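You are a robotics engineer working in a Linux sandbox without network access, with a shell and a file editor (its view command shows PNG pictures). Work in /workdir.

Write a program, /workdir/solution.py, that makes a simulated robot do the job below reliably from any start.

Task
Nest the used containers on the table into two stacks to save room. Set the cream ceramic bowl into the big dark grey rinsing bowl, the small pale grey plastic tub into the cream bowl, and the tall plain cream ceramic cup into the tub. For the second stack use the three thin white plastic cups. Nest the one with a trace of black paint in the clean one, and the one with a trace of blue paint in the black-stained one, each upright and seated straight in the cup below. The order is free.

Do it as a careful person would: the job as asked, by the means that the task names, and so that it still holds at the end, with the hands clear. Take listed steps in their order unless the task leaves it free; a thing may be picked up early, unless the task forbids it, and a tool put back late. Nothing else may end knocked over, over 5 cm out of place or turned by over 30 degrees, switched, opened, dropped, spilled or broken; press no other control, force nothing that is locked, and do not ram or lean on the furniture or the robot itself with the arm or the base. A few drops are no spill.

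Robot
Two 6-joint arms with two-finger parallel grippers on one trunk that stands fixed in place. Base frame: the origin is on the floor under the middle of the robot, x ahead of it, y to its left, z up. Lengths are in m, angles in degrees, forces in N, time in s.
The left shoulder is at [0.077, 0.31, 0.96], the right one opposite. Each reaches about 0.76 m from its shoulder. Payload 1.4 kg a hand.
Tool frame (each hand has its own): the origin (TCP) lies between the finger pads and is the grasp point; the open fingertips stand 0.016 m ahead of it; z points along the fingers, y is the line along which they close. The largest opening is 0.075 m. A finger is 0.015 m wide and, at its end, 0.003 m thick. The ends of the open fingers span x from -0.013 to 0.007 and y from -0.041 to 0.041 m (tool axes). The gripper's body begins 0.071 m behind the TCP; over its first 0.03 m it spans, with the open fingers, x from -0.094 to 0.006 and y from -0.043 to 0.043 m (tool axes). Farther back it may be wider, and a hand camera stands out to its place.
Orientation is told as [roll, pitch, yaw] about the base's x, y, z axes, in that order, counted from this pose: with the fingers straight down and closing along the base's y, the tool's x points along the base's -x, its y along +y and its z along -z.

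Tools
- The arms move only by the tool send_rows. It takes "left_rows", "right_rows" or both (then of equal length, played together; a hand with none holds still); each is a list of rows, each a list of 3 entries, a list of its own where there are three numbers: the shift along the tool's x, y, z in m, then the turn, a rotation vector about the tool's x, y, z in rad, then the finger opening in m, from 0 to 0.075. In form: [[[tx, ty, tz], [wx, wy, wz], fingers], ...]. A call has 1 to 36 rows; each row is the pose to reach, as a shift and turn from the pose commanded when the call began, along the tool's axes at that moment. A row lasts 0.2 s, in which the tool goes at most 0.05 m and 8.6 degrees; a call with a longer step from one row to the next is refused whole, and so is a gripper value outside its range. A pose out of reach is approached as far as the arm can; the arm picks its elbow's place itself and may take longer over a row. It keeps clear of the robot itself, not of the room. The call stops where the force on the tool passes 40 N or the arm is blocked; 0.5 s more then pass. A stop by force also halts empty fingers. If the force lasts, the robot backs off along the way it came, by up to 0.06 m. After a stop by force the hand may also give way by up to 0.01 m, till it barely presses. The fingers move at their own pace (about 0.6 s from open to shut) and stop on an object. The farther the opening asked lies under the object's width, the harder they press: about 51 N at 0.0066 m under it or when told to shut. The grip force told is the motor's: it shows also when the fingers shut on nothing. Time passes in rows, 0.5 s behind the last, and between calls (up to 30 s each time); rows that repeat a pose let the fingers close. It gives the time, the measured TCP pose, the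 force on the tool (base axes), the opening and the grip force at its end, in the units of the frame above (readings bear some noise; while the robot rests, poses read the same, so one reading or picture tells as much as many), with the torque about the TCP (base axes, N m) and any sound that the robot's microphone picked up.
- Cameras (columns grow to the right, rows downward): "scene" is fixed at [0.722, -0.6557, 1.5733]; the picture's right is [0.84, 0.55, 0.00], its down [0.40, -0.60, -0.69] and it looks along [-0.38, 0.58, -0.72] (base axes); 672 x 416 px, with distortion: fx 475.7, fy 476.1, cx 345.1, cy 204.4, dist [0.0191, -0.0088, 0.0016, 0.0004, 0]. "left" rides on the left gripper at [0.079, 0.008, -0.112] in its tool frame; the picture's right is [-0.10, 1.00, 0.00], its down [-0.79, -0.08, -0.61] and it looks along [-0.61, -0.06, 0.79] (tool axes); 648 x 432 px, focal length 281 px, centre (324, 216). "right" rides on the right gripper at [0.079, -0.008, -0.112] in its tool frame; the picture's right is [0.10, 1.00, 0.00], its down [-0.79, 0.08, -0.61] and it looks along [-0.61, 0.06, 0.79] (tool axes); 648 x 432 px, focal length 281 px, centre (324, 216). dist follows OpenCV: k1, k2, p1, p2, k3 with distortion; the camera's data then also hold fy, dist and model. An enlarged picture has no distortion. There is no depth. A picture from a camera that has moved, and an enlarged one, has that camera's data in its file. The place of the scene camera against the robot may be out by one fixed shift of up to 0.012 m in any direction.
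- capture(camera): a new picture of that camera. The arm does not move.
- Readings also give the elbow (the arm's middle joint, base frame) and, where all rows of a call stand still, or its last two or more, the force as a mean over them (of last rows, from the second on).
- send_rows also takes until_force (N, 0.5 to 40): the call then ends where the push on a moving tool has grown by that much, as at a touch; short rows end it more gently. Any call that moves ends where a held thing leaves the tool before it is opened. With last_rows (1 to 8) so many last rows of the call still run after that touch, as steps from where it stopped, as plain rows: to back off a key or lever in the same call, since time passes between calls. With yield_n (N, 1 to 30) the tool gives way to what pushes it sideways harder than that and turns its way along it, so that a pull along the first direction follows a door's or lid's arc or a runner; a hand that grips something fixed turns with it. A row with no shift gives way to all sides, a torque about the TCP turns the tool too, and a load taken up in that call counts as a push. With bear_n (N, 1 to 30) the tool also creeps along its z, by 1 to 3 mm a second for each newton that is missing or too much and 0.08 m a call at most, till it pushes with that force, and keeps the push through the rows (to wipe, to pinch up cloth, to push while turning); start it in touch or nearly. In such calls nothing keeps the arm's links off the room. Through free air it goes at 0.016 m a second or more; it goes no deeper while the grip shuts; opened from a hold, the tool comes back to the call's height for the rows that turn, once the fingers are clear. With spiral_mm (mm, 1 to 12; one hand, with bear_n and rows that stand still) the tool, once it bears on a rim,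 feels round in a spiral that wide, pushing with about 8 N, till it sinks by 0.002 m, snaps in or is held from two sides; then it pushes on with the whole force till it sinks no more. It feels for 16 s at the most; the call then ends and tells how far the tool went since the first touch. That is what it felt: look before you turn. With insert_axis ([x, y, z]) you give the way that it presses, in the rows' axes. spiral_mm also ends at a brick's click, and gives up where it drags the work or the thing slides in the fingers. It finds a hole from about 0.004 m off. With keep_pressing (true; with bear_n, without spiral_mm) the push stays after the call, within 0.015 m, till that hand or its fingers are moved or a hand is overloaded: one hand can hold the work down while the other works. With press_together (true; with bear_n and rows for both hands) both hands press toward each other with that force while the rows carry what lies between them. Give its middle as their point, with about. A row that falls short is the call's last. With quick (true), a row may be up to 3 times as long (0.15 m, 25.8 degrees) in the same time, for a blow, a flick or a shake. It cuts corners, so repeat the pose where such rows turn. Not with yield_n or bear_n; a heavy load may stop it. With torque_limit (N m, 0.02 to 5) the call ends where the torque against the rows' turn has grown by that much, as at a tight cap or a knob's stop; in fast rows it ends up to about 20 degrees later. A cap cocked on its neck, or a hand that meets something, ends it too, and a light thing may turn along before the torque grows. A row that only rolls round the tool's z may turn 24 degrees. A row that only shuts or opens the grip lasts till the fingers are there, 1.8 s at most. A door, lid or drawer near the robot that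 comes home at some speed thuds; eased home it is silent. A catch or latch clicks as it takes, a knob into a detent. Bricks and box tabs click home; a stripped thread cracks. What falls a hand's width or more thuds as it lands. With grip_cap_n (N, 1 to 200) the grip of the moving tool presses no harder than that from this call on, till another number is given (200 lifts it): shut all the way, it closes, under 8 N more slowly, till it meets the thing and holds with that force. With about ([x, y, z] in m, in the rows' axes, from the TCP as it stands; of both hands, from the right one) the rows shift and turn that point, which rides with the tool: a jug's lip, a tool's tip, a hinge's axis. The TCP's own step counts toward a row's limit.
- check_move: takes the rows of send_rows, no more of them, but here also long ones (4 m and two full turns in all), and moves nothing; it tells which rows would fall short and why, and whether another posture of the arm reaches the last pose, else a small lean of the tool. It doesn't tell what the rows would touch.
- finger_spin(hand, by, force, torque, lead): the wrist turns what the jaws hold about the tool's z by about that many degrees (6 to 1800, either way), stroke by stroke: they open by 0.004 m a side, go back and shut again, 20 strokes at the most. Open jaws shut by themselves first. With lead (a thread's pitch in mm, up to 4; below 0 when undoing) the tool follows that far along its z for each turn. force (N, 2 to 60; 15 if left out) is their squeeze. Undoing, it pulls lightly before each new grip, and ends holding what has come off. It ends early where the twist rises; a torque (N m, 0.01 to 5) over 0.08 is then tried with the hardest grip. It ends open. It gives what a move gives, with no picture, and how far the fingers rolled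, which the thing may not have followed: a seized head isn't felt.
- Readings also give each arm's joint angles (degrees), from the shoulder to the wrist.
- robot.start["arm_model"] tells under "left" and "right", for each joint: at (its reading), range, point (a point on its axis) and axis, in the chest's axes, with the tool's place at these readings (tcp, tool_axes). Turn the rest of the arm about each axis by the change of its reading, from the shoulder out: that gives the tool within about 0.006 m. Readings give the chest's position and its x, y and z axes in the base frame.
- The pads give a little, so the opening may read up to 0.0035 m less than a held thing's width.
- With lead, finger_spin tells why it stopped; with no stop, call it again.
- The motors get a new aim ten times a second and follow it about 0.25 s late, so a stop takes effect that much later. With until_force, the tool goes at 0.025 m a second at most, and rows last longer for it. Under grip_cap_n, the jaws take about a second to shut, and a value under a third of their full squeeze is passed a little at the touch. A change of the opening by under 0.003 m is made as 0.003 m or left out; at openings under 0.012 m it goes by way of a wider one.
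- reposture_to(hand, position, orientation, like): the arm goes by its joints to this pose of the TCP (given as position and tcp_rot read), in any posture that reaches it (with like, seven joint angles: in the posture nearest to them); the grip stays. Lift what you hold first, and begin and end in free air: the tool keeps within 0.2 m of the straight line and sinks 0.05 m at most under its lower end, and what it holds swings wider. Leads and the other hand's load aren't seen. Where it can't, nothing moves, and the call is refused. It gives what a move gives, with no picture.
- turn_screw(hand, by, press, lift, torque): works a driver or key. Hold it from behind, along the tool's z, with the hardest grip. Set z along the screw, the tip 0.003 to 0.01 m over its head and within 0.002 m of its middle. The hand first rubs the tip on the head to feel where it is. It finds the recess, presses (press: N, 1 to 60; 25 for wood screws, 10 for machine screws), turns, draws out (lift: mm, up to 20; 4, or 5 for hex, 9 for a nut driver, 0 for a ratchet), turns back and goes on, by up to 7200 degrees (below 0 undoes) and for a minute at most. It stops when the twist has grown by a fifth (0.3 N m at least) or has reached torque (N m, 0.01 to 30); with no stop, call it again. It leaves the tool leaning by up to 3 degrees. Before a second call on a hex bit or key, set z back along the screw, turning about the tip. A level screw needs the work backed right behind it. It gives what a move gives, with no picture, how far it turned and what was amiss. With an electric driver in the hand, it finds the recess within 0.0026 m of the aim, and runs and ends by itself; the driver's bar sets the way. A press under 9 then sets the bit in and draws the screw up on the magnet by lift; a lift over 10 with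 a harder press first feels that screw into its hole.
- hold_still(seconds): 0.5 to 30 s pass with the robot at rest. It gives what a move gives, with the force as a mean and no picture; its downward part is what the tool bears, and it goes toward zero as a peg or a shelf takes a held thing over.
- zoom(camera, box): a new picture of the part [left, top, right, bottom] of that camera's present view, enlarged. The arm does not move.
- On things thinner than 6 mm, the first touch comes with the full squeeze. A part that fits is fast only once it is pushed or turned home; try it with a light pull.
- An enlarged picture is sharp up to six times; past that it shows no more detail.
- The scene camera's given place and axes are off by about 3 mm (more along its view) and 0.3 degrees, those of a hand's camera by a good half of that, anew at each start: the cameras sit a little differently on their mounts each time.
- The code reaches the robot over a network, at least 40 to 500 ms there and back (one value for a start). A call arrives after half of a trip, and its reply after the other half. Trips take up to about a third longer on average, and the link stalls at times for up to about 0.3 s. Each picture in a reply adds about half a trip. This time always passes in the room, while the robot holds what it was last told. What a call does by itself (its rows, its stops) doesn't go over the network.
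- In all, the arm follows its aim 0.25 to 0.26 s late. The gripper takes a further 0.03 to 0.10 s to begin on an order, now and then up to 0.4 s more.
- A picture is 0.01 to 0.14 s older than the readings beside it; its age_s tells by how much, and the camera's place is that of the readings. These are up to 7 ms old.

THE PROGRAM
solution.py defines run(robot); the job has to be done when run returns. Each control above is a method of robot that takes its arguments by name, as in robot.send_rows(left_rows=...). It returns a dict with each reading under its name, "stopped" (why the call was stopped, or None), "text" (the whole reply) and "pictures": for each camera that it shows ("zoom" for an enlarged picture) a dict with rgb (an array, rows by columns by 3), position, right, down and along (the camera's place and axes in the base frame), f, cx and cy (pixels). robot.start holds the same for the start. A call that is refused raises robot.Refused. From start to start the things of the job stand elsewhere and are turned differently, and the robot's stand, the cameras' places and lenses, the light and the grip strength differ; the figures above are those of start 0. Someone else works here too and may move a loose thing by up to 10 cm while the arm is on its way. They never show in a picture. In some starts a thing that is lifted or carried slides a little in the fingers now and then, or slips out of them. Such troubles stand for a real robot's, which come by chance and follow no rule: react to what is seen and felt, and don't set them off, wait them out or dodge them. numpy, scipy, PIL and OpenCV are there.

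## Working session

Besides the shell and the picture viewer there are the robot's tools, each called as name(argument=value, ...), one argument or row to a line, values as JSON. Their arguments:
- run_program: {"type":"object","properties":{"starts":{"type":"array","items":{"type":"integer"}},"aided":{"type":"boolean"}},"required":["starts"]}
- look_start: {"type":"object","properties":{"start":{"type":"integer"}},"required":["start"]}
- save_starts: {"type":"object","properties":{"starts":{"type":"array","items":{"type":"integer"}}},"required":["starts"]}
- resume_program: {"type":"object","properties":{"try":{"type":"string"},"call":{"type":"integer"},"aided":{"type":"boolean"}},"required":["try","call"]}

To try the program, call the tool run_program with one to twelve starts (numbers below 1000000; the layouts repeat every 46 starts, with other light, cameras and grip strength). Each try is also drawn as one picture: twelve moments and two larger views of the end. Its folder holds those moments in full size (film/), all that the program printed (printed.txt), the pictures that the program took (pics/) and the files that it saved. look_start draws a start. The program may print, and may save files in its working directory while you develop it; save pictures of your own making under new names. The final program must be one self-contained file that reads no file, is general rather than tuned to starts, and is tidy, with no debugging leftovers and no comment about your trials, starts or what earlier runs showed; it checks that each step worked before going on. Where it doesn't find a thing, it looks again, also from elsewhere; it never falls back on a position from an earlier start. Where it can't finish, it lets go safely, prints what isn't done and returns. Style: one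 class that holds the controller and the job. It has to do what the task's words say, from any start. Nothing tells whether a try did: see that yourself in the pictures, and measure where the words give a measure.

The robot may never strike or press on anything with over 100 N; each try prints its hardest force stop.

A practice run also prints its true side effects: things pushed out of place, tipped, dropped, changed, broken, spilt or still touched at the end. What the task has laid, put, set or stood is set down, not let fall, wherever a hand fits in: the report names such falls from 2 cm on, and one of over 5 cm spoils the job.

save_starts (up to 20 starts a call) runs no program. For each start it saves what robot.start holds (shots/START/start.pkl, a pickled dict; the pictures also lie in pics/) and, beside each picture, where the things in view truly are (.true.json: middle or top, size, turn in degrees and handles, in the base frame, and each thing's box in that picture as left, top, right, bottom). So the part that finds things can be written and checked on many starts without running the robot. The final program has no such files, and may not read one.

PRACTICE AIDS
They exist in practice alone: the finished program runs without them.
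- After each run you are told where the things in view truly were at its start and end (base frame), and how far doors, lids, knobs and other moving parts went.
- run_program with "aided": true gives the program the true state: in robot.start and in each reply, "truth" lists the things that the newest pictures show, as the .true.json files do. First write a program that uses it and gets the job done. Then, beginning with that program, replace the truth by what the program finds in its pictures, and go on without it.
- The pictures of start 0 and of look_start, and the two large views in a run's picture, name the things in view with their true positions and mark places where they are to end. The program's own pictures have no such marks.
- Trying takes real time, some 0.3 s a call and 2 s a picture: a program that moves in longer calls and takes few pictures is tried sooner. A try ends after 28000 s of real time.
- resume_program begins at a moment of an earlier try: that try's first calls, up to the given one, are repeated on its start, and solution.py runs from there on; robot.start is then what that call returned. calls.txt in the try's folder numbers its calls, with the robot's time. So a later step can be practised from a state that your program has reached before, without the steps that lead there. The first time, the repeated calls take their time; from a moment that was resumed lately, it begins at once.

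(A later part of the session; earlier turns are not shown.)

```bash
cd /workdir; cat src/c_arm.py src/d_head.py
```

```text
# --------------------------------------------------------------------------------------- gripper and arm

# A finger in slices along the tool's z: z, least x, greatest x, thickness.
FINGER = np.array([[0.016, -0.005, 0.007, 0.003], [0.006, -0.012, 0.008, 0.0045], [-0.005, -0.020, 0.009, 0.007],
                   [-0.020, -0.030, 0.011, 0.011], [-0.034, -0.041, 0.012, 0.016], [-0.047, -0.060, 0.013, 0.020],
                   [-0.060, -0.087, 0.015, 0.023], [-0.074, -0.087, 0.015, 0.023]])
FINE_FINGER = np.stack([np.interp(np.linspace(0, 5, 16), range(len(FINGER)), c) for c in FINGER.T], 1)
# Flat fingers that span more of a round wall than this squeeze it out as they shut.
LONGEST_BITE = 0.039
# The gripper's body, its motor, and the camera on its stalk.
HOUSING = np.concatenate([box_points(np.linspace(-0.094, 0.015, 5), np.linspace(-0.046, 0.046, 5), [-0.1, -0.068]),
                          box_points([-0.085, -0.003], [-0.04, 0.0, 0.04], [-0.135, -0.17, -0.2]),
                          *[box_points([x], [-0.019, 0.0, 0.019], [z]) for x, z in
                            ((0.025, -0.133), (0.05, -0.128), (0.071, -0.118), (0.087, -0.106), (0.099, -0.123),
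                             (0.084, -0.136))]])


def finger_points(side, width, slices=FINE_FINGER, count=3):
    z, back, front, thick = (column[:, None, None] for column in slices.T)
    x = back + (front - back) * np.linspace(0, 1, count)[:, None]
    y = side * (width / 2 + thick * np.array([0.0, 1.0]))
    return np.stack(np.broadcast_arrays(x, y, z), -1).reshape(-1, 3)


def both_fingers(width):
    return np.concatenate([finger_points(side, width) for side in (-1, 1)])


def clearance(points, things):
    """Least distance from each set of points to the walls and floors of containers."""
    least = np.full(points.shape[:-2], 1.0)
    for thing in things:
        form = thing.shape
        r, z = radial(thing, points)
        near = (r < form.radius + 0.06) & (z < 0.05)
        corners = np.vstack([form.wall, [0.0, -form.height]])
        lines = np.diff(corners, axis=0)
        offset = np.stack([r[near], z[near]], -1)[:, None] - corners[:-1]
        share = np.clip((offset * lines).sum(-1) / (lines ** 2).sum(-1), 0, 1)
        gaps = np.full(r.shape, 0.05)
        gaps[near] = np.linalg.norm(offset - share[..., None] * lines, axis=-1).min(-1) * form.oval
        gaps -= (r < wall_radius(form, z)) * min(form.radius - form.inner, 0.003)
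        least = np.minimum(least, gaps.min(-1))
    return least


def flare_of(form):
    return np.arctan2(form.radius - wall_radius(form, -form.pinch), form.pinch)


def up_the_wall(thing, tool):
    """The direction in which the fingers leave a container's wall."""
    out = unit(apply(inverse(thing.pose), tool[:3, 3]) * [1, 1, 0])
    return thing.pose[:3, :3] @ unit(UP + out * np.tan(flare_of(thing.shape)))


def pinch(form, side, tilt, depth, skew=0.0):
    """The tool's pose, in a container's frame, that holds the wall, and the opening that the wall takes up.

    side says which finger is outside, tilt leans the fingers forward in the plane of the wall, and depth is
    how far they reach down it.  skew turns them out of that plane, so that they meet the wall's near side.
    """
    flare = flare_of(form)
    out, down = np.array([np.cos(flare), 0, -np.sin(flare)]), -np.array([np.sin(flare), 0, np.cos(flare)])
    level = np.cross(side * out, down)
    c, s = np.cos(np.radians(tilt)), np.sin(np.radians(tilt))
    x, _, z = np.minimum(finger_points(1, 0.0, count=12), [FINGER[0, 2], 1, 1]).T
    along, deep = c * x - s * z, s * x + c * z
    depth = min(depth, LONGEST_BITE * c / max(s, 0.1))
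    patch = along[deep > deep.max() - depth]
    width = form.radius - np.sqrt(form.inner ** 2 - (np.ptp(patch) / 2) ** 2)
    middle = [form.radius, 0, 0] - out * width / 2
    place = middle + down * (depth - deep.max()) - level * ((patch.min() + patch.max()) / 2 - 0.002)
    tool = frame(place, np.column_stack([c * level + s * down, side * out, c * down - s * level]))
    skew = np.radians(skew)
    return motion(np.r_[0, 0, 0, -side * skew * UP], middle) @ tool, width + np.ptp(patch) * np.sin(skew)


def cover(view, points, margin):
    """Mark the hull of the points as not clear in the view."""
    if (apply(inverse(view.pose), points)[:, 2] > 0.005).all():
        hull = cv2.convexHull(np.rint(np.clip(project(view, points), -20000, 20000)).astype(np.int32))
        cv2.fillPoly(view.clear, [hull], 0)
        cv2.polylines(view.clear, [hull], True, 0, int(2 * margin + 1))


def cover_gripper(view, tool, width):
    margin = 3 + 0.012 * view.focal[0]
    for side in (-1, 1):
        for k in range(len(FINGER) - 1):
            cover(view, apply(tool, finger_points(side, width, FINGER[k:k + 2])), margin)
    half = max(0.046, width / 2 + 0.023)
    cover(view, apply(tool, box_points([-0.094, 0.015], [-half, half], [-0.1, -0.068])), margin)


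def arm_links(start, hand):
    """Link lengths and joint ranges, from the description that the robot gives."""
    told = start["arm_model"][hand]
    used = [0, 1, 3, 4, 5, 6]
    base, shoulder, elbow, wrist, side, last = np.array(told["point"])[used]
    x, _, z = np.array(told["tool_axes"])
    crossing = last + z * np.dot(side - last, z)
    upper, fore = elbow - shoulder, wrist - elbow
    bend = np.arccos(np.dot(unit(upper), unit(fore)))
    return Record(foot=np.array([base[0], base[1], shoulder[2]]) + start["chest position"],
                  shoulder=np.linalg.norm((shoulder - base)[:2]), upper=np.linalg.norm(upper),
                  fore=np.linalg.norm(fore), wrist=np.linalg.norm(crossing - wrist),
                  crook=np.radians(told["at"][3]) - bend, tool_length=np.dot(told["tcp"] - crossing, z),
                  tool_offset=np.dot(told["tcp"] - crossing, x), range=np.array(told["range"])[used],
                  sense=-1 if hand == "left" else 1)


def posture(links, tools):
    """The arm, elbow up, at tool poses: its joints' angles (degrees), places and axes, and the spare reach."""
    x, z = tools[..., :3, 0], tools[..., :3, 2]
    crossing = tools[..., :3, 3] - links.tool_length * z - links.tool_offset * x
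    outward = unit((crossing - links.foot) * [1, 1, 0])
    hinge = np.cross(UP, outward)

    def in_plane(angle):
        return np.sin(angle)[..., None] * outward + np.cos(angle)[..., None] * UP

    swing = np.arctan2(outward[..., 1], outward[..., 0])
    pitch = np.arctan2((z * outward).sum(-1), z[..., 2]) % (2 * np.pi)
    shoulder, wrist = links.foot + links.shoulder * outward, crossing - links.wrist * in_plane(pitch)
    out, high = ((wrist - shoulder) * outward).sum(-1), (wrist - shoulder)[..., 2]
    span, upper, fore = np.hypot(out, high), links.upper, links.fore
    bend = np.arccos(np.clip((span ** 2 - upper ** 2 - fore ** 2) / (2 * upper * fore), -1, 1))
    lift = np.arctan2(out, high) - np.arctan2(fore * np.sin(bend), upper + fore * np.cos(bend))
    elbow = bend + links.crook
    sway = np.pi / 2 - links.sense * np.arcsin(np.clip((z * hinge).sum(-1), -1, 1))
    pin = in_plane(pitch + np.pi / 2)
    roll = np.arctan2((np.cross(pin, x) * z).sum(-1), (pin * x).sum(-1))
    angles = np.stack([links.sense * swing, lift, elbow, pitch - lift - elbow, sway, links.sense * roll], -1)
    places = np.broadcast_arrays(links.foot, shoulder, shoulder + upper * in_plane(lift), wrist, crossing, crossing)
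    axes = np.broadcast_arrays(UP, hinge, hinge, hinge, pin, z)
    return Record(angles=np.degrees(angles), places=np.stack(places, -2), axes=np.stack(axes, -2), swing=swing,
                  outward=outward, spare=upper + fore - span)


def off_the_body(links, tools):
    """How far the gripper keeps off the column that its arm turns on, and off the stand under that."""
    x, y, z = np.moveaxis(apply(tools, HOUSING) - links.foot, -1, 0)
    column = np.hypot(np.hypot(x, y), np.maximum(z - 0.024, 0)) - 0.053
    stand = np.hypot(np.maximum(x - 0.108, 0), np.maximum(z + 0.085, 0))
    return np.minimum(column, stand).min(-1)


def shortfall(value, wanted):
    """A cost that grows from 0 to 1 as a value drops from what is wanted to 0, and is endless under that."""
    return np.where(value < 0, np.inf, np.clip(1 - value / wanted, 0, 1) ** 2)


def blend(start, end, shares):
    """Poses on the straight way between two."""
    return nudged(start, np.asarray(shares)[:, None] * twist_between(start, end))


def swing_between(links, start, end, count=25):
    """Poses on the way between two that goes round the arm's first joint."""
    swings = [posture(links, pose).swing for pose in (start, end)]
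    ends = [motion(np.r_[0, 0, 0, -swing * UP], links.foot) @ pose for swing, pose in zip(swings, (start, end))]
    twists = np.outer(np.linspace(*swings, count), np.r_[0, 0, 0, UP])
    return motion(twists, links.foot) @ blend(*ends, np.linspace(0, 1, count))


def paced(way, spare, step, degrees):
    """Poses, one for each row, that run along a way with a soft start and stop.

    spare is the reach that is left at each pose: near full stretch the elbow has to swing far for a short
    step, and the hand keeps to its way only if it goes slowly there.
    """
    twists = twist_between(way[:-1], way[1:])
    rows = np.max([np.linalg.norm(twists[:, :3], axis=1) / step,
                   np.linalg.norm(twists[:, 3:], axis=1) / np.radians(degrees),
                   np.abs(np.diff(3.2 / np.sqrt(np.maximum(spare, 0.008))))], 0)
    run = np.r_[0, np.cumsum(rows + 1e-9)]
    count = np.arange(int(run[-1]) + 2)
    speed = np.minimum(np.minimum(count + 1, count[::-1] + 1), 2)
    at = np.interp(np.cumsum(speed) / speed.sum() * run[-1], run, np.arange(len(way)))
    index = np.minimum(at.astype(int), len(way) - 2)
    return nudged(way[index], (at - index)[:, None] * twists[index])


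def heading(yaw, tilt):
    """Tool axes that lean the fingers by tilt (degrees) from straight down toward the direction yaw (rad)."""
    yaw, tilt = np.broadcast_arrays(yaw, np.radians(tilt))
    return turn(yaw[..., None] * UP) @ turn(tilt[..., None] * np.array([0.0, -1.0, 0.0])) @ TOOL_DOWN


# ------------------------------------------------------------------------------------------ the controller

KINDS = ("basin", "bowl", "tub", "mug", "cup", "cup", "cup")
JOB = (("bowl", "basin"), ("tub", "bowl"), ("mug", "tub"), ("black cup", "clean cup"), ("blue cup", "black cup"))
# Spread of what the readings don't tell: six joint offsets, a shift of the whole arm, and a local rest.
LOCAL_ERROR = doubt_of(0.002, 0.45)
ARM_ERROR = block_diag(np.diag(np.radians([0.4, 0.4, 1.0, 3.5, 2.0, 3.0]) ** 2), np.eye(3) * 0.012 ** 2, LOCAL_ERROR)
TILTS = (20, 10, 30, 0, 40, 50, 55, 60, 65, 70)
WIDE_GAP, NARROW_GAP = 0.03, 0.014
RELEASE_GAPS = (0.026, 0.018, 0.012)
EMPTY_WIDTH = 0.0012
TRAVEL_HEIGHT = TABLE + 0.19
# Metres and degrees for each row.
BRISK, CAREFUL, GENTLE = (0.036, 6.5), (0.022, 5.0), (0.008, 2.5)


class Setback(Exception):
    """A step didn't turn out as it should."""


class Nester:
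    """Drives the two arms and does the job."""

    def __init__(self, robot):
        self.robot = robot
        self.last = robot.start
        self.things = []
        self.lost = [[standing(kind)] for kind in KINDS]
        self.whole_scene = None
        self.searched = False
        self.tried = Counter()
        self.scene_shift = np.zeros(3)
        self.arms = [self.make_arm(hand) for hand in HANDS]

    def make_arm(self, hand):
        arm = Record(hand=hand, links=arm_links(self.last, hand), opening=0.075, load=None, grip=None, origin=None,
                     error=np.zeros(len(ARM_ERROR)), doubt=ARM_ERROR.copy(), tied=False, parked=False, barred=[])
        arm.seen_at = self.reading(arm)
        arm.mount = inverse(arm.seen_at) @ make_view(self.last["pictures"][hand]).pose
        return arm

    # ------------------------------------------------------------------------------- where the hands are

    def reading(self, arm):
        axes = Rotation.from_euler("xyz", self.last[arm.hand + "_tcp_rot"], degrees=True).as_matrix()
        return frame(self.last[arm.hand + "_position"], axes @ TOOL_DOWN)

    def width(self, arm):
        return self.last[arm.hand + "_width"]

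    @staticmethod
    def nearness(arm, readings):
        """How much of the local error that was seen last still holds at these poses."""
        twist = twist_between(arm.seen_at, readings)
        return np.exp(-np.linalg.norm(twist[..., :3], axis=-1) / 0.2 - np.linalg.norm(twist[..., 3:], axis=-1))

    def error_slopes(self, arm, readings):
        """The twist of the tool that each of the arm's errors makes."""
        joints = posture(arm.links, readings)
        swung = np.concatenate([np.cross(joints.axes, readings[..., None, :3, 3] - joints.places), joints.axes], -1)
        shift = np.broadcast_to(np.eye(6, 3), readings.shape[:-2] + (6, 3))
        local = self.nearness(arm, readings)[..., None, None] * np.eye(6)
        return np.concatenate([np.swapaxes(swung, -1, -2), shift, local], -1)

    def on_map(self, arm, readings):
        return nudged(readings, self.error_slopes(arm, readings) @ arm.error)

    def as_read(self, arm, tools):
        """What the arm would read with its tool at these poses on the map."""
        readings = tools
        for _ in range(3):
            readings = nudged(tools, -self.error_slopes(arm, readings) @ arm.error)
        return readings

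    def tool(self, arm):
        return self.on_map(arm, self.reading(arm))

    def spare_reach(self, arm, tools):
        """The reach that is left at poses, both as the arm reads them and as it stands."""
        return np.minimum(posture(arm.links, self.as_read(arm, tools)).spare, posture(arm.links, tools).spare - 0.005)

    def strain(self, arm, tools):
        """How awkward poses are for an arm; endless where it can't take them."""
        readings = self.as_read(arm, tools)
        angles = posture(arm.links, np.array([tools, readings])).angles
        room = np.minimum(angles - arm.links.range[:, 0], arm.links.range[:, 1] - angles).min((0, -1))
        twisted = ((angles[0, ..., 4] - 90) / 90) ** 2 + (angles[0, ..., 5] / 150) ** 2
        nears = [np.linalg.norm(twist_between(pose, readings) * [10, 10, 10, 1, 1, 1], axis=-1) for pose in arm.barred]
        return shortfall(room - 2, 15) + 2 * shortfall(self.spare_reach(arm, tools) - 0.003, 0.03) + twisted \
            + 3 * shortfall(off_the_body(arm.links, readings) - 0.022, 0.03) \
            + sum(shortfall(near - 0.3, 0.2) for near in nears)

    # --------------------------------------------------------------------------------------------- moving

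    def send(self, arm, readings):
        """Play poses as rows.  They count from where the tool is read, so its lag is made up for.

        False if the rows ended early for a harmless reason: at a known limit, or as open fingers came off a thing.
        """
        origin = self.reading(arm)
        arm.parked = False
        for first in range(0, len(readings), 36):
            part = readings[first:first + 36]
            rows = [[step[:3, 3].tolist(), turn_of(step[:3, :3]).tolist(), float(arm.opening)]
                    for step in inverse(origin) @ part]
            self.last = self.robot.send_rows(**{arm.hand + "_rows": rows})
            origin, stopped = part[-1], self.last["stopped"]
            if arm.load:
                before, arm.load.pose = arm.load.pose, self.tool(arm) @ arm.grip
                if self.width(arm) < EMPTY_WIDTH:
                    arm.load.pose = blend(before, arm.load.pose, [0.5])[0]
                    self.give_up_place(arm.load, "slipped out of the fingers")
            if stopped and (arm.load or "left the tool" not in stopped):
                raise Setback(f"the {arm.hand} hand was {stopped}")
            short = "out of reach" in self.last["text"] and np.linalg.norm((self.reading(arm) - origin)[:3, 3]) > 0.015
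            if short and np.isfinite(self.strain(arm, self.tool(arm))):
                arm.barred += [origin, self.reading(arm)]
                raise Setback(f"the {arm.hand} hand can't get to where it was sent")
            if stopped or short:
                return False
        return True

    def follow(self, arm, way, pace):
        """Go along poses on the map; where the rows end early, go on toward a pose a little farther along."""
        way = [self.tool(arm), *way]
        way = np.concatenate([blend(one, other, np.arange(1, 6) / 5) for one, other in zip(way, way[1:])])
        for _ in range(5):
            way = np.concatenate([[self.tool(arm)], way])
            if self.send(arm, paced(self.as_read(arm, way), self.spare_reach(arm, way), *pace)):
                break
            reached = np.linalg.norm(twist_between(self.tool(arm), way), axis=1).argmin()
            way = way[min(reached + 10, len(way) - 1):]

    def settle(self, arm, goal, tolerance=0.001, tries=4):
        """Correct small misses, which the joints' friction leaves."""
        for _ in range(tries):
            miss = twist_between(self.tool(arm), goal)
            if np.linalg.norm(miss[:3]) < tolerance and np.linalg.norm(miss[3:]) < 10 * tolerance:
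                break
            self.follow(arm, [goal], GENTLE)

    def open_to(self, arm, opening):
        arm.opening = opening
        self.send(arm, np.array([self.reading(arm)] * 4))

    def within_reach(self, arm, tools):
        """The poses, drawn toward the arm where they lie beyond its reach."""
        for _ in range(3):
            lacking = np.maximum(0.006 - self.spare_reach(arm, tools), 0)
            tools = shifted(tools, -lacking[..., None] * posture(arm.links, tools).outward)
        return tools

    def standing_things(self, *but):
        held = [arm.load for arm in self.arms]
        return [thing for thing in self.things if thing not in held and thing not in but]

    def routes(self, arm, start, goal):
        """Ways between two poses, each as legs up, across and down; the lowest come first."""
        middle = swing_between(arm.links, start, goal, 3)[1]
        outward = posture(arm.links, middle).outward
        neutral = frame(arm.links.foot + 0.38 * outward, heading(np.arctan2(outward[1], outward[0]), 30.0))
        crossings = [swing_between(arm.links, start, goal)]
        if not arm.load:
            crossings.append(np.concatenate([swing_between(arm.links, start, neutral, 13),
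                                             swing_between(arm.links, neutral, goal, 13)]))
        far = np.linalg.norm(start[:2, 3] - goal[:2, 3]) > 0.15
        lowest = TRAVEL_HEIGHT if self.lost or (far and not arm.load) else min(start[2, 3], goal[2, 3])
        for across in crossings:
            for height in lowest + np.arange(0, 0.15, 0.015):
                lifts = np.outer([1, 0.75, 0.5, 0.25, 0], np.maximum(height - across[:, 2, 3], 0))
                levels = self.within_reach(arm, shifted(across, lifts[..., None] * UP))
                raised = levels[np.isfinite(self.strain(arm, levels)).argmax(0), range(len(across))]
                yield [blend(start, raised[0], [0.5, 1]), raised, blend(raised[-1], goal, [0.5, 1])]

    def travel(self, arm, goal):
        """Go through free air to a pose, no higher than is needed to clear what stands on the way."""
        for other in self.arms:
            if other is not arm and not other.parked and not other.load:
                self.park(other)
        self.take_route(arm, goal)

    def headroom(self, arm, tools):
        """How far the gripper and its load keep off the containers and off what may lie on the table."""
        points = np.concatenate([HOUSING, both_fingers(arm.opening)[::3]])
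        if arm.load:
            points = np.concatenate([points, apply(arm.grip, skin(arm.load.shape))])
        points = apply(tools, points)
        return np.minimum(clearance(points, self.standing_things()), points[..., 2].min(-1) - TABLE - 0.012)

    def take_route(self, arm, goal):
        best, least = None, np.inf
        for legs in self.routes(arm, self.tool(arm), goal):
            unreachable = np.isinf(self.strain(arm, legs[1][1:-1])).sum()
            cost = max(0.028 - self.headroom(arm, legs[1]).min(), 0) + 0.01 * unreachable
            if cost < least - 0.002:
                best, least = legs, cost
            if least < 0.002:
                break
        for leg in best:
            if np.abs(twist_between(self.tool(arm), leg[-1])).max() > 0.008:
                self.follow(arm, leg, CAREFUL if arm.load else BRISK)

    def rise(self, arm, height):
        goal = self.within_reach(arm, shifted(self.tool(arm), height * UP))
        for _ in range(3):
            self.follow(arm, [goal], GENTLE)
            if goal[2, 3] - self.tool(arm)[2, 3] < min(0.008, height / 2):
                break

    def stand_back(self, arm, tool):
        """A free pose behind this one, from where the camera sees what is under it, and past the load."""
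        ahead = unit(-tool[:3, 0] * [1, 1, 0])
        aside = unit(tool[:3, 1] * [1, 1, 0]) * (-np.sign(arm.grip[1, 3]) if arm.load else 0)
        steps = box_points([0.1, 0.07, 0.04, 0.0], [0.07, 0.035, 0.0], [0.0, 0.03, 0.06])
        tools = self.within_reach(arm, shifted(tool, steps @ np.array([-ahead, aside, UP])))
        cost = self.strain(arm, tools) + 4 * shortfall(self.headroom(arm, tools) - 0.012, 0.02)
        return tools[np.argmin(np.minimum(cost, 100) + steps @ [-12, -10, 10])]

    def park(self, arm):
        """Swing an arm aside, out of the way of the other one and of the scene camera."""
        yaw = -arm.links.sense * np.radians(75)
        place = arm.links.foot + [0.27 * np.cos(yaw), 0.27 * np.sin(yaw), 0.06]
        self.take_route(arm, self.on_map(arm, frame(place, heading(yaw, 5.0))))
        arm.parked = True
```

```bash
cd /workdir; cat src/e_see.py
```

```text
    # --------------------------------------------------------------------------------------------- seeing

    def scene_view(self, box=None):
        if box is None:
            view = make_view(self.robot.capture(camera="scene")["pictures"]["scene"])
        else:
            view = make_view(self.robot.zoom(camera="scene", box=[int(v) for v in box])["pictures"]["zoom"])
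        view.pose = shifted(view.pose, self.scene_shift)
        cube = box_points(*[[-0.028, 0.028]] * 3)
        for arm in self.arms:
            tool = self.tool(arm)
            cover_gripper(view, tool, self.width(arm))
            cover(view, apply(tool, HOUSING[HOUSING[:, 0] < 0.02]), 2)
            places = posture(arm.links, tool).places
            for one, other in zip(places[:4], places[1:5]):
                cover(view, np.concatenate([one + cube, other + cube]), 2)
        return view

    def close_up(self, point, radius):
        """An enlarged scene picture of what lies round a point; None where the camera doesn't see it."""
        whole = self.whole_scene
        middle = project(whole, point)
        if np.any(middle < 0) or np.any(middle > whole.size):
            return None
        half = radius * whole.focal[0] / np.linalg.norm(point - whole.pose[:3, 3])
        half = np.clip(half / whole.size[1], 1 / 12, 1 / 2) * whole.size
        middle = np.clip(middle, half, whole.size - half)
        return self.scene_view(np.r_[middle - half, middle + half])

    def close_up_of(self, thing):
        return self.close_up(thing.pose[:3, 3] - UP * thing.shape.height / 3, thing.shape.radius + 0.03)

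    def look(self, arm):
        """Take a picture with a hand's camera, and by it tie the arm to the map and check its load."""
        view = make_view(self.robot.capture(camera=arm.hand)["pictures"][arm.hand])
        reading = view.pose @ inverse(arm.mount)
        kept = np.r_[np.ones(9), np.full(6, min(self.nearness(arm, reading), 0.9))]
        arm.error, arm.doubt, arm.seen_at = arm.error * kept, arm.doubt * np.outer(kept, kept), reading
        arm.doubt[9:, 9:] += (1 - kept[-1] ** 2) * LOCAL_ERROR
        tool = self.on_map(arm, reading)
        view.pose = tool @ arm.mount
        cover_gripper(view, tool, self.width(arm))
        if arm.load:
            self.measure_grip(arm, view, tool)
        slopes = self.error_slopes(arm, reading)
        doubt = slopes @ arm.doubt @ slopes.T
        held = [arm.load] if arm.load else []
        result = locate(view, self.standing_things(), held, doubt, tool[:3, 3])
        if result.support > (0.35 if arm.tied else 0.45) and result.count > (30 if arm.tied else 150):
            gain = arm.doubt @ slopes.T @ np.linalg.inv(doubt)
            arm.error = arm.error - gain @ result.twist
            arm.doubt = arm.doubt + gain @ (result.doubt - doubt) @ gain.T
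            arm.tied = True
            tool = self.on_map(arm, reading)
            view.pose = tool @ arm.mount
        if arm.load:
            arm.load.pose = tool @ arm.grip
        view.result = result  # DEV
        return view

    def measure_grip(self, arm, view, tool):
        """See how the load sits in the fingers."""
        arm.load.pose = tool @ arm.grip
        axes = block_diag(tool[:3, :3], tool[:3, :3])
        doubt = axes @ doubt_of([0.004, 0.002, 0.004], [3, 6, 4]) @ axes.T
        near, far = (locate(view, [arm.load], self.things, scale * doubt, tool[:3, 3]) for scale in (1, 6))
        result = far if far.support > max(near.support + 0.08, 0.47) else near
        view.grip_result = result  # DEV
        if result.support > 0.42:
            arm.load.pose = result.move @ arm.load.pose
            arm.grip = inverse(tool) @ arm.load.pose

    def stack_of(self, thing):
        """A thing and all that stand in it."""
        return [thing] + [t for guest in self.things if guest.host is thing for t in self.stack_of(guest)]

    @staticmethod
    def base_of(thing):
        while thing.host:
            thing = thing.host
        return thing

    def check_place(self, view, thing):
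        """Whether the view shows a thing's stack where the map has it (None if it can't tell); refines the map."""
        stack = self.stack_of(self.base_of(thing))
        leans = lean_of(stack[0].pose) > 3
        doubt = doubt_of(0.004, 3) if leans else doubt_of([0.004, 0.004, 0.0015], [0.3, 0.3, 3])
        result = locate(view, stack, self.things, doubt)
        view.place_result = result  # DEV
        if result.count < 25:
            return None
        if result.support < 0.4:
            return False
        for member in stack:
            member.pose = result.move @ member.pose
        if len(stack) > 1:
            self.measure(view, stack[-1], doubt_of(0.001, [1, 1, 0.1]))
        return True

    def measure(self, view, thing, doubt):
        """Fit one thing by itself; False if the view doesn't show it well."""
        result = locate(view, [thing], self.things, doubt)
        view.measure_result = result  # DEV
        if result.count < 50 or result.support < 0.5:
            return False
        thing.pose = result.move @ thing.pose
        return True

    def confirm(self, arm, thing):
        """Look whether a thing still stands in its place; the scene camera helps where the hand's is in doubt."""
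        seen = self.check_place(self.look(arm), thing)
        if seen:
            return
        view = self.close_up_of(self.base_of(thing))
        in_scene = self.check_place(view, thing) if view else None
        if seen is False and in_scene is not False:
            self.last = self.robot.hold_still(seconds=1.0)
            arm.doubt[9:, 9:] += 4 * LOCAL_ERROR
            seen = self.check_place(self.look(arm), thing)
        if seen is False and in_scene:
            raise Setback(f"the {arm.hand} hand's camera can't make out the {thing.name}")
        if not seen and False in (seen, in_scene):
            self.give_up_place(self.base_of(thing), "is no longer where it was")

    def cross_check(self, thing, host):
        """How far the scene camera sees a held thing off its place on the map, level and against its host."""
        view = self.close_up_of(thing)
        if view is None:
            return np.zeros(3)
        held = locate(view, [thing], self.things, doubt_of([0.004, 0.004, 0.0015], [2, 2, 0.1]))
        below = locate(view, self.stack_of(self.base_of(host)), self.things,
                       doubt_of([0.004, 0.004, 0.0015], [0.3, 0.3, 2]), host.pose[:3, 3])
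        if min(held.count, below.count) < 40 or held.support < 0.6 or below.support < 0.45:
            return np.zeros(3)
        return (apply(held.move, foot_of(thing)) - foot_of(thing) - below.twist[:3]) * [1, 1, 0]

    def viewpoint(self, point, distance=0.25, steepest=25, arms=None, around=0):
        """An arm and a pose from which its camera sees a point from high above."""
        best = None
        for arm in arms or self.arms:
            tilt, slant, yaw = box_points(np.arange(0, 61, 10), np.arange(steepest, 71, 5), [-25, -12, 0, 12, 25]).T
            way = point - arm.links.foot
            bearing = np.arctan2(way[1], way[0]) + np.radians(yaw + around)
            sight = -(heading(bearing, slant)[..., 2])
            axes = heading(bearing, tilt)
            tools = frame(point + distance * sight - axes @ arm.mount[:3, 3], axes)
            off = slant - tilt
            cost = self.strain(arm, tools) + slant / 25 + ((off - 20) / 15) ** 2 \
                + np.where((off < 10) | (off > 40) | (tools[:, 2, 3] < TABLE + 0.135), np.inf, 0) + 0.3 * arm.parked
            if best is None or cost.min() < best[0]:
                best = cost.min(), arm, tools[cost.argmin()]
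        if np.isinf(best[0]):
            return self.viewpoint(point, distance + 0.08, steepest, arms, around) if distance < 0.6 else None
        return best[1:]

    def look_at(self, point, **options):
        """Move an empty hand to where its camera sees a point, and look; None if no hand gets there."""
        self.empty_hands()
        found = self.viewpoint(point, **options)
        if found is None:
            return None
        if not found[0].tied:
            self.tie(found[0])
            found = self.viewpoint(point, **options)
        return found and self.look_from(*found)

    def look_from(self, arm, pose):
        arm.opening = 0.075
        self.travel(arm, pose)
        return self.look(arm)

    def tie(self, arm):
        """Find out an arm's errors from views of the whole map."""
        places = np.array([thing.pose[:3, 3] for thing in self.standing_things()])
        nearest = places[np.argsort(np.linalg.norm(places - arm.links.foot, axis=1))]
        for point, distance in ((nearest[:4].mean(0), 0.34), (nearest[:2].mean(0), 0.28), (places.mean(0), 0.4)):
            found = None if arm.tied else self.viewpoint(point, distance, arms=[arm])
            if found:
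                self.look_from(*found)
        if not arm.tied:
            raise Setback(f"the {arm.hand} hand's camera doesn't show the containers")

    # ------------------------------------------------------------------------------------------ searching

    def forget(self, thing):
        """Take a thing, with what stands in it, off the map."""
        stack = self.stack_of(thing)
        for arm in self.arms:
            if arm.load is thing:
                arm.load = None
        self.things = [other for other in self.things if other not in stack]
        self.lost.append(stack)
        thing.host = None
        if len(stack) == 1:
            thing.pose = stood_up(thing.pose, thing.shape, thing.pose[:3, 3] + UP)

    def give_up_place(self, thing, why):
        """Break off the step, because a thing has to be looked for."""
        self.forget(thing)
        self.searched = False
        raise Setback(f"the {thing.name} {why}")

    def has_room(self, guess):
        """Whether a guessed container stands clear of the known ones, and within the arms' range."""
        return all(apart(guess, t) > 0.9 * (guess.shape.radius * guess.shape.oval + t.shape.radius * t.shape.oval)
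                   for t in self.standing_things()) \
            and any(np.linalg.norm((guess.pose[:3, 3] - arm.links.foot)[:2]) < 0.82 for arm in self.arms)

    def identify(self, view, stack):
        """The move that lays a guessed stack on what the view shows; None if it shows no such stack."""
        result = locate(view, stack, self.things, doubt_of([0.005, 0.005, 0.006], [0.3, 0.3, 8]))
        stack = moved(stack, result.move)
        if result.count > 60 and result.support > (0.55 if len(stack) == 1 else 0.48) \
                and abs(foot_of(stack[0])[2] - TABLE) < 0.02 and self.has_room(stack[0]) \
                and has_its_colour(view, stack[-1], self.things + stack[:-1]):
            return result.move
        return None

    def search(self, view, area=WORK_AREA, enlarge=False):
        """Put those of the lost containers on the map that a view shows."""
        guesses = [guess for stack in self.lost for guess in candidates(view, stack, 4, area, self.standing_things())]
        tried = []
        for guess in sorted(guesses, key=lambda g: -g.support):
            stack = moved(guess.stack, guess.move)
            again = any(t.kind == stack[0].kind and apart(t, stack[0]) < 0.004 for t in tried)
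            if guess.stack in self.lost and guess.support > 0.3 and self.has_room(stack[0]) and not again:
                tried.append(stack[0])
                near = self.close_up_of(stack[0]) if enlarge else view
                move = self.identify(near, stack) if near else None
                if move is not None:
                    for thing in guess.stack:
                        thing.pose, thing.seen_in = move @ guess.move @ thing.pose, near
                    self.regain(guess.stack)

    def regain(self, stack):
        """Put a stack back on the map.  A cup could be any of the three, so it has to be named anew."""
        self.lost.remove(stack)
        self.things += stack
        if len(stack) == 1:
            stack[0].name, stack[0].marks = stack[0].kind, np.zeros(3)

    def search_fallen(self, view, place):
        """Look near a place for lost containers that lean or lie; a find has to fit a view from close by, too."""
        for stack in [stack for stack in self.lost if len(stack) == 1 and stack[0].pose[:2, 3].any()]:
            guesses = tumbled(view, stack[0].kind, place, self.things)[:8]
            near = self.look_at(guesses[0].pose[:3, 3], distance=0.26) if guesses else None
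            best, support = None, 0.45
            for guess in guesses if near else []:
                sight = np.r_[unit(guess.pose[:3, 3] - view.pose[:3, 3]), 0, 0, 0]
                second = locate(near, [guess], self.things, doubt_of(0.006, 5) + np.outer(sight, sight) * 0.025 ** 2)
                guess.pose = second.move @ guess.pose
                first = locate(view, [guess], self.things, doubt_of(0.002, 1))
                if second.count > 50 and min(first.support, second.support) > support \
                        and could_rest(guess, self.things):
                    best, support = guess.pose, min(first.support, second.support)
                say("      fallen", guess.pose[:3, 3] * 1000, round(lean_of(guess.pose)), round(first.support, 2), round(second.support, 2), second.count, could_rest(guess, self.things))  # DEV
            if best is not None:
                stack[0].pose = best
                self.regain(stack)

    def review(self):
        """Bring the map up to date: what fell or was moved may have pushed other things."""
        for thing in [thing for thing in self.things if not thing.host]:
            view, pose = self.close_up_of(thing), thing.pose
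            if view and lean_of(pose) < 3 and self.check_place(view, thing) is False:
                self.forget(thing)
                self.search(self.whole_scene, enlarge=True)
                for stack in [stack for stack in self.lost if stack[0] is thing]:
                    self.regain(stack)

    def empty_hands(self):
        for arm in self.arms:
            if arm.load:
                self.put_down(arm)

    def clear_the_view(self):
        """Swing both arms aside and take a picture of the whole table."""
        self.empty_hands()
        for arm in self.arms:
            if not arm.parked:
                self.park(arm)
        self.whole_scene = self.scene_view()

    def survey(self):
        """Make the map."""
        self.clear_the_view()
        self.search(self.whole_scene, enlarge=True)
        if self.things:
            self.scene_shift = UP * np.median([TABLE - foot_of(thing)[2] for thing in self.things])
            self.whole_scene.pose = shifted(self.whole_scene.pose, self.scene_shift)
        for thing in self.things:
            view = thing.seen_in
            view.pose = shifted(view.pose, self.scene_shift)
            thing.pose = stood_up(shifted(thing.pose, self.scene_shift), thing.shape, view.pose[:3, 3])
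            if thing.kind == "cup":
                thing.marks = floor_marks(view, thing, self.things)

    def searches(self):
        """Look for what is lost, first near by and then farther off; yields after each look."""
        def around(place):
            return [(middle - 0.18, middle + 0.18) for middle in place[:2]]

        places = [stack[0].pose[:3, 3] for stack in self.lost if stack[0].pose[:2, 3].any()]
        for arm, place in product([arm for arm in self.arms if arm.load], places):
            yield self.search(self.look(arm), around(place))
            self.take_route(arm, self.stand_back(arm, self.tool(arm)))
            yield self.search(self.look(arm), around(place))
        self.clear_the_view()
        if places:
            self.review()
        yield self.search(self.whole_scene, enlarge=True)
        farther = [place + step for step in box_points([-0.14, 0.14], [-0.14, 0.14], [0]) for place in places]
        if not all(stack[0].pose[:2, 3].any() for stack in self.lost):
            farther += list(box_points([0.38, 0.66], [-0.42, -0.14, 0.14, 0.42], [TABLE]))
        for group in (places, farther):
            self.clear_the_view()
            views = [(view, place) for place in group for view in [self.close_up(place, 0.2)] if view]
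            for view, place in views:
                yield self.search(view, around(place), enlarge=True)
            for view, place in views:
                yield self.search_fallen(view, place)
            for place in group:
                view = self.look_at(place, distance=0.33)
                if view:
                    yield self.search(view, around(place))
                    yield self.search_fallen(view, place)

    def find_lost(self):
        """Search; a stack that isn't found whole may have lost its top, which is then looked for by itself."""
        for _ in self.searches():
            if not self.lost:
                break
        tops = [stack.pop() for stack in self.lost if len(stack) > 1]
        for top in tops:
            self.forget(top)
        self.searched = not tops
```

```bash
cd /workdir; cat src/f_job.py
```

```text
    # ------------------------------------------------------------------------------------------- planning

    def risk(self, arm, tools, opening, things):
        """The cost of tool poses: strain on the arm, and nearness of the gripper to things and to the table."""
        cost = self.strain(arm, tools)
        able = np.isfinite(cost)
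        housing, fingers = apply(tools[able], HOUSING), apply(tools[able], both_fingers(opening))
        cost[able] += 4 * shortfall(clearance(housing, things) - 0.008, 0.027) \
            + 6 * shortfall(housing[..., 2].min(-1) - TABLE - 0.008, 0.045) \
            + 2 * shortfall(clearance(fingers, things) - 0.0005, 0.012)
        return cost

    @staticmethod
    def spun(pose, count=72):
        """A container's pose, turned about its own axis in even steps."""
        return pose @ frame(np.zeros(3), turn(np.outer(np.linspace(0, 2 * np.pi, count, endpoint=False), UP)))

    @staticmethod
    def seat(thing, host):
        """The pose of a thing that stands in its host."""
        foot = foot_of(host)
        hub = foot + host.shape.hub * host.pose[:3, 2]
        return frame([hub[0], hub[1], foot[2] + thing.shape.seat + thing.shape.height])

    @staticmethod
    def is_inside(thing, host):
        """Whether a thing's foot is in the mouth of a host."""
        off_axis, height = radial(host, foot_of(thing))
        return off_axis < 0.4 * host.shape.radius and height < -0.005

    def is_seated(self, thing, host):
        """Whether a thing stands upright in its host, and as deep as it goes."""
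        miss = apply(inverse(host.pose), foot_of(thing)) + UP * (host.shape.height - thing.shape.seat)
        height, lean = (0.006, 4.0) if thing.kind == "cup" else (0.008, 8.0)
        return np.linalg.norm(miss[:2]) < 0.015 and abs(miss[2]) < height and lean_of(thing.pose) < lean

    def approach_gap(self, thing):
        """How much wider than the wall the fingers open: only a little where a host's wall is next to it."""
        hosts = [other for other in self.standing_things(thing) if apart(thing, other) < other.shape.radius]
        rim = apply(thing.pose, ring(thing.shape, thing.shape.radius, 0.0))
        return NARROW_GAP if clearance(rim[None], hosts)[0] < 0.029 else WIDE_GAP

    def pick_costs(self, arm, thing, hold, opening):
        tools, others = self.spun(thing.pose) @ hold, self.standing_things(thing)
        cost = self.risk(arm, tools, opening, others)
        able = np.isfinite(cost)
        hovers = self.within_reach(arm, shifted(tools[able], 0.05 * thing.pose[:3, 2] - 0.06 * tools[able, :3, 2]))
        cost[able] += 0.3 * self.risk(arm, hovers, opening, others)
        return tools, cost

    def place_costs(self, arm, thing, pose, hold, width):
        tools = self.spun(pose) @ hold
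        cost = self.risk(arm, tools, width + RELEASE_GAPS[-1], self.standing_things(thing))
        return tools, cost + 0.5 * self.strain(arm, shifted(tools, 0.07 * UP))

    def plan(self, thing, pose, styles=((1.0, 0),)):
        """The best pinch that serves to lift a thing and, if a pose is given, to set it down there.

        A style is a share of the full depth and a skew.
        """
        best, gap = Record(cost=np.inf), self.approach_gap(thing)
        for (share, skew), arm, tilt, side in product(styles, self.arms, TILTS, (-1, 1)):
            choice = (thing, arm, tilt, side)
            cost = ((tilt - 20) / 30) ** 2 + 0.2 * arm.parked + 5 * (1 - share) ** 2 + (skew / 25) ** 2 \
                + 0.5 * self.tried[choice] ** 2
            if cost < best.cost:
                hold, width = pinch(thing.shape, side, tilt, share * thing.shape.pinch, skew)
                tools, picks = self.pick_costs(arm, thing, hold, width + gap)
                cost += picks.min()
            if cost < best.cost and pose is not None:
                cost += self.place_costs(arm, thing, pose, hold, width)[1].min()
            if cost < best.cost:
                best = Record(cost=cost, arm=arm, width=width, opening=width + gap, choice=choice,
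                              hold=inverse(thing.pose) @ tools[picks.argmin()])
        return best

    # --------------------------------------------------------------------------------- picking and placing

    def grasp(self, plan, thing):
        """Bring the fingers round a thing's wall and shut them."""
        arm, depth = plan.arm, thing.shape.pinch

        def goal(out, back=0.0):
            tool = thing.pose @ plan.hold
            return self.within_reach(arm, shifted(tool, out * up_the_wall(thing, tool) - back * tool[:3, 2]))

        self.tried[plan.choice] += 1
        arm.opening = plan.opening
        self.travel(arm, goal(depth + 0.03, 0.06))
        self.confirm(arm, thing)
        self.follow(arm, [goal(depth + 0.016)], CAREFUL)
        self.settle(arm, goal(depth + 0.012), 0.003)
        self.confirm(arm, thing)
        self.follow(arm, [goal(depth / 2)], GENTLE)
        self.follow(arm, [goal(0.0)], GENTLE)
        self.settle(arm, goal(0.0), 0.002, 1)
        self.confirm(arm, thing)
        self.note("grasp", arm, (inverse(goal(0.0)) @ self.tool(arm))[:3, 3])  # DEV
        if np.linalg.norm((self.tool(arm) - goal(0.0))[:3, 3]) > 0.012:
            raise Setback(f"the fingers don't get round the wall of the {thing.name}")
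        self.open_to(arm, 0.0)
        if not EMPTY_WIDTH < self.width(arm) < plan.width + 0.012:
            self.open_to(arm, plan.opening)
            raise Setback(f"the fingers didn't get hold of the {thing.name}")
        # Shutting draws the wall to the middle between the fingers.
        arm.load, arm.grip, arm.origin = thing, inverse(self.tool(arm)) @ thing.pose, thing.pose
        arm.grip[1, 3] = inverse(plan.hold)[1, 3]
        thing.host = None
        self.note_load_change(arm)

    @staticmethod
    def note_load_change(arm):
        """A change of load bends the arm anew."""
        arm.doubt[:6, :6] += np.diag(np.radians([0.05, 0.15, 0.2, 0.6, 0.6, 0.4]) ** 2)

    def carrying_poses(self, arm, pose):
        """Chooses how to turn the load for setting it down; gives the tool's pose as a function of the load's place."""
        tools, costs = self.place_costs(arm, arm.load, pose, inverse(arm.grip), self.width(arm))
        if np.isinf(costs.min()):
            return None
        chosen = tools[costs.argmin(), :3, :3]

        def tool_for(place):
            axes = chosen @ arm.grip[:3, :3]
            lean = np.cross(axes[:, 2], UP)
            return frame(place, turn(unit(lean) * np.arcsin(np.linalg.norm(lean))) @ axes) @ inverse(arm.grip)

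        return tool_for

    def place(self, arm, host):
        """Set the load into its host."""
        thing = arm.load
        tool_for = self.carrying_poses(arm, self.seat(thing, host))
        if tool_for is None:
            self.put_down(arm)
            raise Setback(f"the {thing.name} can't be set into the {host.name} as it is held")
        depth, bias = host.shape.height - thing.shape.seat, np.zeros(3)
        step, play = (0.005, 0.0012) if thing.kind == "cup" else (0.009, 0.003)

        def goal(rise):
            return self.within_reach(arm, tool_for(self.seat(thing, host)[:3, 3] - bias + rise * UP))

        def miss(rise):
            return foot_of(thing) + bias - apply(self.seat(thing, host), (rise - thing.shape.height) * UP)

        def is_level(rise):
            return abs(miss(rise)[2]) < 0.0035

        def go_to(rise, tries):
            """Gives the sum of the misses, which is how far the arm has been strained."""
            strained = np.zeros(3)
            for _ in range(tries):
                if is_level(rise) and np.linalg.norm(miss(rise)[:2]) < play:
                    break
                aim = miss(0.0)[2] if is_level(rise) else rise
                self.follow(arm, [goal(aim)], GENTLE)
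                self.note("down", arm, np.r_[miss(rise), rise])  # DEV
                strained += miss(aim)
            return strained

        def hover():
            for _ in range(4):
                go_to(depth + 0.008, 3)
                self.confirm(arm, host)
                if np.linalg.norm(miss(0.0)[:2]) < play and miss(depth)[2] > 0:
                    break

        def sinks(patience):
            strained = np.zeros(3)
            for rise in np.arange(0.008, depth + step, step)[::-1]:
                strained += go_to(min(rise, miss(0.0)[2]), 2)
                if np.linalg.norm(strained) > patience and miss(rise)[2] > 0.002:
                    return False
            return True

        if not self.is_inside(thing, host):
            if goal(0.0)[2, 2] > -np.cos(np.radians(38)):
                self.travel(arm, self.stand_back(arm, goal(depth + 0.028)))
                self.confirm(arm, host)
            self.travel(arm, goal(depth + 0.028))
            self.confirm(arm, host)
            go_to(depth + 0.015, 2)
            self.confirm(arm, host)
            bias = 0.7 * self.cross_check(thing, host)
            self.note("bias", arm, bias)  # DEV
            hover()
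        for patience in (0.016, 0.022, 0.03):
            if sinks(patience):
                break
            self.note("caught", arm, miss(0.0))  # DEV
            hover()
        else:
            raise Setback(f"the {thing.name} catches on the {host.name}")
        self.look(arm)
        self.touch_down(arm, self.seat(thing, host)[2, 3])
        self.let_go(arm)
        thing.host = host
        self.inspect(thing, self.look(arm))

    def touch_down(self, arm, height):
        """Lower the load in short steps till it stands, with its rim at about this height."""
        stalls, left = 0, arm.load.pose[2, 3] - height
        while left > -0.004 and stalls < (1 if left < 0.003 else 3):
            before = left
            self.follow(arm, [shifted(self.tool(arm), -0.003 * UP)], GENTLE)
            left = arm.load.pose[2, 3] - height
            stalls = stalls + 1 if before - left < 0.0018 else 0
            self.note("touch", arm, [before - left, left])  # DEV

    def let_go(self, arm):
        """Open as far as there is room, and draw the fingers off along the wall."""
        thing, tool, width = arm.load, self.tool(arm), self.width(arm)
        others = self.standing_things()
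        gap = next((gap for gap in RELEASE_GAPS if clearance(apply(tool, both_fingers(width + gap)), others) > 0.003),
                   RELEASE_GAPS[-1])
        arm.load = None
        self.open_to(arm, width + gap)
        self.note_load_change(arm)
        clear = self.within_reach(arm, shifted(tool, (thing.shape.pinch + 0.02) * up_the_wall(thing, tool)))
        self.follow(arm, [clear], GENTLE)
        self.follow(arm, [shifted(clear, 0.005 * UP - 0.06 * clear[:3, 2])], CAREFUL)

    def free_spot(self, arm, thing, wanted):
        """A pose on the bare table, as near as may be to a wanted place, where the arm can set a thing down."""
        form, others = thing.shape, self.standing_things(thing)
        steps = box_points(*[np.arange(-0.15, 0.151, 0.015)] * 2, [0.0])
        poses = frame(np.r_[wanted[:2], TABLE + form.height] + steps[np.argsort(np.linalg.norm(steps, axis=1))])
        for pose in poses:
            spot = body(thing.kind, pose)
            if all(apart(spot, other) > form.radius + other.shape.radius + 0.025 for other in others) \
                    and np.linalg.norm((pose[:3, 3] - arm.links.foot)[:2]) < 0.66 \
                    and looks_bare(self.whole_scene, spot, self.things):
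                return pose
        return None

    def put_down(self, arm):
        """Set the load back on the table."""
        thing = arm.load
        pose = self.free_spot(arm, thing, arm.origin[:3, 3])
        pose = stood_up(arm.origin, thing.shape, arm.origin[:3, 3] + UP) if pose is None else pose
        tool_for = self.carrying_poses(arm, pose) or (lambda place: shifted(self.tool(arm), place - thing.pose[:3, 3]))
        self.travel(arm, self.within_reach(arm, tool_for(pose[:3, 3] + 0.04 * UP)))
        self.look(arm)
        for rise in (0.02, 0.008):
            self.follow(arm, [self.within_reach(arm, tool_for(pose[:3, 3] + rise * UP))], GENTLE)
        self.touch_down(arm, pose[2, 3])
        self.let_go(arm)
        thing.pose = stood_up(thing.pose, thing.shape, thing.pose[:3, 3] + UP)
        self.confirm(arm, thing)

    def fetch(self, plan, thing):
        """Draw a thing that stands too far off for a good grip nearer, just over the table."""
        arm = plan.arm
        self.grasp(plan, thing)
        tool = self.tool(arm)
        wanted = thing.pose[:3, 3] - 0.09 * posture(arm.links, tool).outward
        ways = np.array([thing.pose[:3, 3] + turn(UP * np.radians(angle)) @ (wanted - thing.pose[:3, 3]) * share
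                         for share in (1.0, 0.75, 0.5) for angle in (0, 20, -20, 40, -40)]) - thing.pose[:3, 3]
        points = np.concatenate([HOUSING, apply(arm.grip, skin(thing.shape))])
        gaps = np.min([clearance(apply(shifted(tool, share * ways), points), self.standing_things())
                       for share in (0.5, 1.0)], 0)
        way = ways[np.argmax(np.minimum(gaps, 0.025))]
        self.follow(arm, [shifted(tool, 0.2 * way + 0.008 * UP), shifted(tool, way + 0.008 * UP)], GENTLE)
        self.touch_down(arm, TABLE + thing.shape.height)
        self.let_go(arm)
        thing.pose = stood_up(thing.pose, thing.shape, thing.pose[:3, 3] + UP)
        self.confirm(arm, thing)

    # -------------------------------------------------------------------------------------------- the job

    def inspect(self, thing, view):
        """Check that a thing sits in its host, from more sides where in doubt; if it doesn't, it is to be set anew."""
        seen = False
        for around in (None, 0, 35):
            if around is not None:
                view = self.look_at(thing.pose[:3, 3], distance=0.22, steepest=35, around=around)
            if view and self.measure(view, thing, doubt_of(0.004, [4, 4, 0.1])):
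                seen = True
                self.note("seat", self.arms[0], np.r_[apply(inverse(thing.host.pose), foot_of(thing)) + UP * thing.host.shape.height, lean_of(thing.pose) / 1000, view.measure_result.support / 10])  # DEV
                if self.is_seated(thing, thing.host):
                    return self.line_up(thing)
        if not seen:
            self.give_up_place(thing, "isn't where it was set")
        thing.host = None
        raise Setback(f"the {thing.name} doesn't sit straight")

    def line_up(self, thing):
        """Nested cups share their axis, so the top one tells where the light ones under it have been dragged."""
        if thing.kind == "cup":
            for cup in self.stack_of(self.base_of(thing)):
                cup.pose = frame([*foot_of(thing)[:2], cup.pose[2, 3]])

    def name_cups(self):
        """Tell the plastic cups apart by what lies on their floors."""
        cups = [thing for thing in self.things if thing.kind == "cup"]
        for (steepest, around), cup in product(((25, 0), (15, 0), (25, 35), (25, -35)), cups):
            paints = [paint_of(other) for other in cups]
            if paints.count("black") == paints.count("blue") == 1:
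                break
            in_doubt = cup.name == "cup" and (paint_of(cup) in (None, "clean") or paints.count(paint_of(cup)) > 1)
            if in_doubt and cup in self.standing_things() and self.stack_of(cup) == [cup] and not is_fallen(cup):
                view = self.look_at(cup.pose[:3, 3], steepest=steepest, around=around)
                for other in cups:
                    seen = view and other in self.standing_things() and self.check_place(view, other)
                    if seen:
                        other.marks = other.marks + floor_marks(view, other, self.things)
                    elif seen is False and other is cup:
                        self.give_up_place(self.base_of(cup), "is no longer where it was")
        paints = [paint_of(cup) for cup in cups]
        unseen = {"clean", "black", "blue"} - set(paints)
        for cup, paint in zip(cups, paints):
            paint = next(iter(unseen)) if paint is None and len(unseen) == 1 else paint
            cup.name = f"{paint} cup" if paint and paints.count(paint) < 2 else "cup"
        if any(cup.name == "cup" for cup in cups):
            raise Setback("the plastic cups can't be told apart")

    def advance(self, thing, host):
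        """Do the next step toward having a thing in its host."""
        for arm in self.arms:
            if arm.load is thing:
                return self.place(arm, host)
            if arm.load:
                return self.put_down(arm)
        plan = self.plan(thing, self.seat(thing, host))
        fallen = is_fallen(thing)
        direct = plan.cost < 7 or fallen or foot_of(thing)[2] > TABLE + 0.008
        if not direct:
            nearer = self.plan(thing, None, list(product((1.0, 0.7, 0.5), (0, 15, 30, 45))))
            direct = nearer.cost > plan.cost - 2
            plan = plan if direct else nearer
        if np.isinf(plan.cost):
            raise Setback(f"the {thing.name} is out of reach")
        if not plan.arm.tied:
            self.tie(plan.arm)
        elif direct:
            self.grasp(plan, thing)
            inside = self.is_inside(thing, host)
            # A plastic cup may be wedged in its host and take it along, so it is only eased.
            eased = inside and thing.kind == "cup" and not fallen
            self.rise(plan.arm, 0.015 if eased else 0.035)
            if (inside or fallen) and not eased:
                self.lift_clear(plan.arm)
            self.look(plan.arm)
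        else:
            self.fetch(plan, thing)
        return None

    def lift_clear(self, arm):
        """Take a hand straight up, out of what it or its load may be in."""
        lowest = lowest_of(arm.load) if arm.load else self.tool(arm)[2, 3] - 0.02
        tops = [t.pose[2, 3] for t in self.standing_things() + sum(self.lost, [])
                if np.linalg.norm((t.pose - self.tool(arm))[:2, 3]) < t.shape.radius + 0.1]
        wanted = max(tops, default=TABLE) + 0.025 - lowest
        if wanted > 0.005:
            self.rise(arm, wanted)

    def open_steps(self):
        """The steps that are still to do, as names of a thing and its host."""
        named = {thing.name: thing for thing in self.things}
        return [(guest, host) for guest, host in JOB
                if guest not in named or host not in named or named[guest].host is not named[host]]

    def final_check(self):
        self.clear_the_view()
        for thing in self.standing_things():
            if thing.host and self.stack_of(thing) == [thing]:
                view = self.close_up_of(thing.host)
                if not (view and self.check_place(view, thing)):
                    view = self.look_at(thing.pose[:3, 3])
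                    if view and self.check_place(view, thing) is False:
                        self.give_up_place(self.base_of(thing), "is no longer where it was")
                self.inspect(thing, view)

    def next_step(self, failures):
        """A thing and its host that are ready to be joined; None if there is no such pair."""
        named, steps = {thing.name: thing for thing in self.things}, self.open_steps()
        return next(((named[guest], named[host]) for guest, host in steps if guest in named and host in named
                     and failures[named[guest]] < 6 and all(host != other for other, _ in steps)), None)

    def attempt(self, action, *arguments):
        """Do something that may go wrong; tell whether it went well."""
        try:
            action(*arguments)
            return True
        except (Setback, self.robot.Refused) as trouble:
            print(f"Setback: {trouble}.")
            return False

    def run(self):
        self.attempt(self.survey)
        failures = Counter()
        while sum(failures.values()) < 25:
            step = self.next_step(failures)
            if self.lost and not self.searched:
                topic, done = "search", self.attempt(self.find_lost)
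            elif any(thing.name == "cup" for thing in self.things) and failures["naming"] < 2:
                topic, done = "naming", self.attempt(self.name_cups)
            elif step:
                topic, done = step[0], self.attempt(self.advance, *step)
            elif self.attempt(self.final_check):
                break
            else:
                topic, done = "check", False
            if not done:
                failures[topic] += 1
                for arm in self.arms:
                    self.attempt(self.lift_clear, arm)
        for arm in self.arms:
            for _ in range(2):
                if arm.load:
                    self.attempt(self.put_down, arm)
            if not arm.parked:
                self.attempt(self.park, arm)
        for guest, host in self.open_steps():
            print(f"Not done: the {guest} isn't in the {host}.")


def run(robot):
    Nester(robot).run()
```

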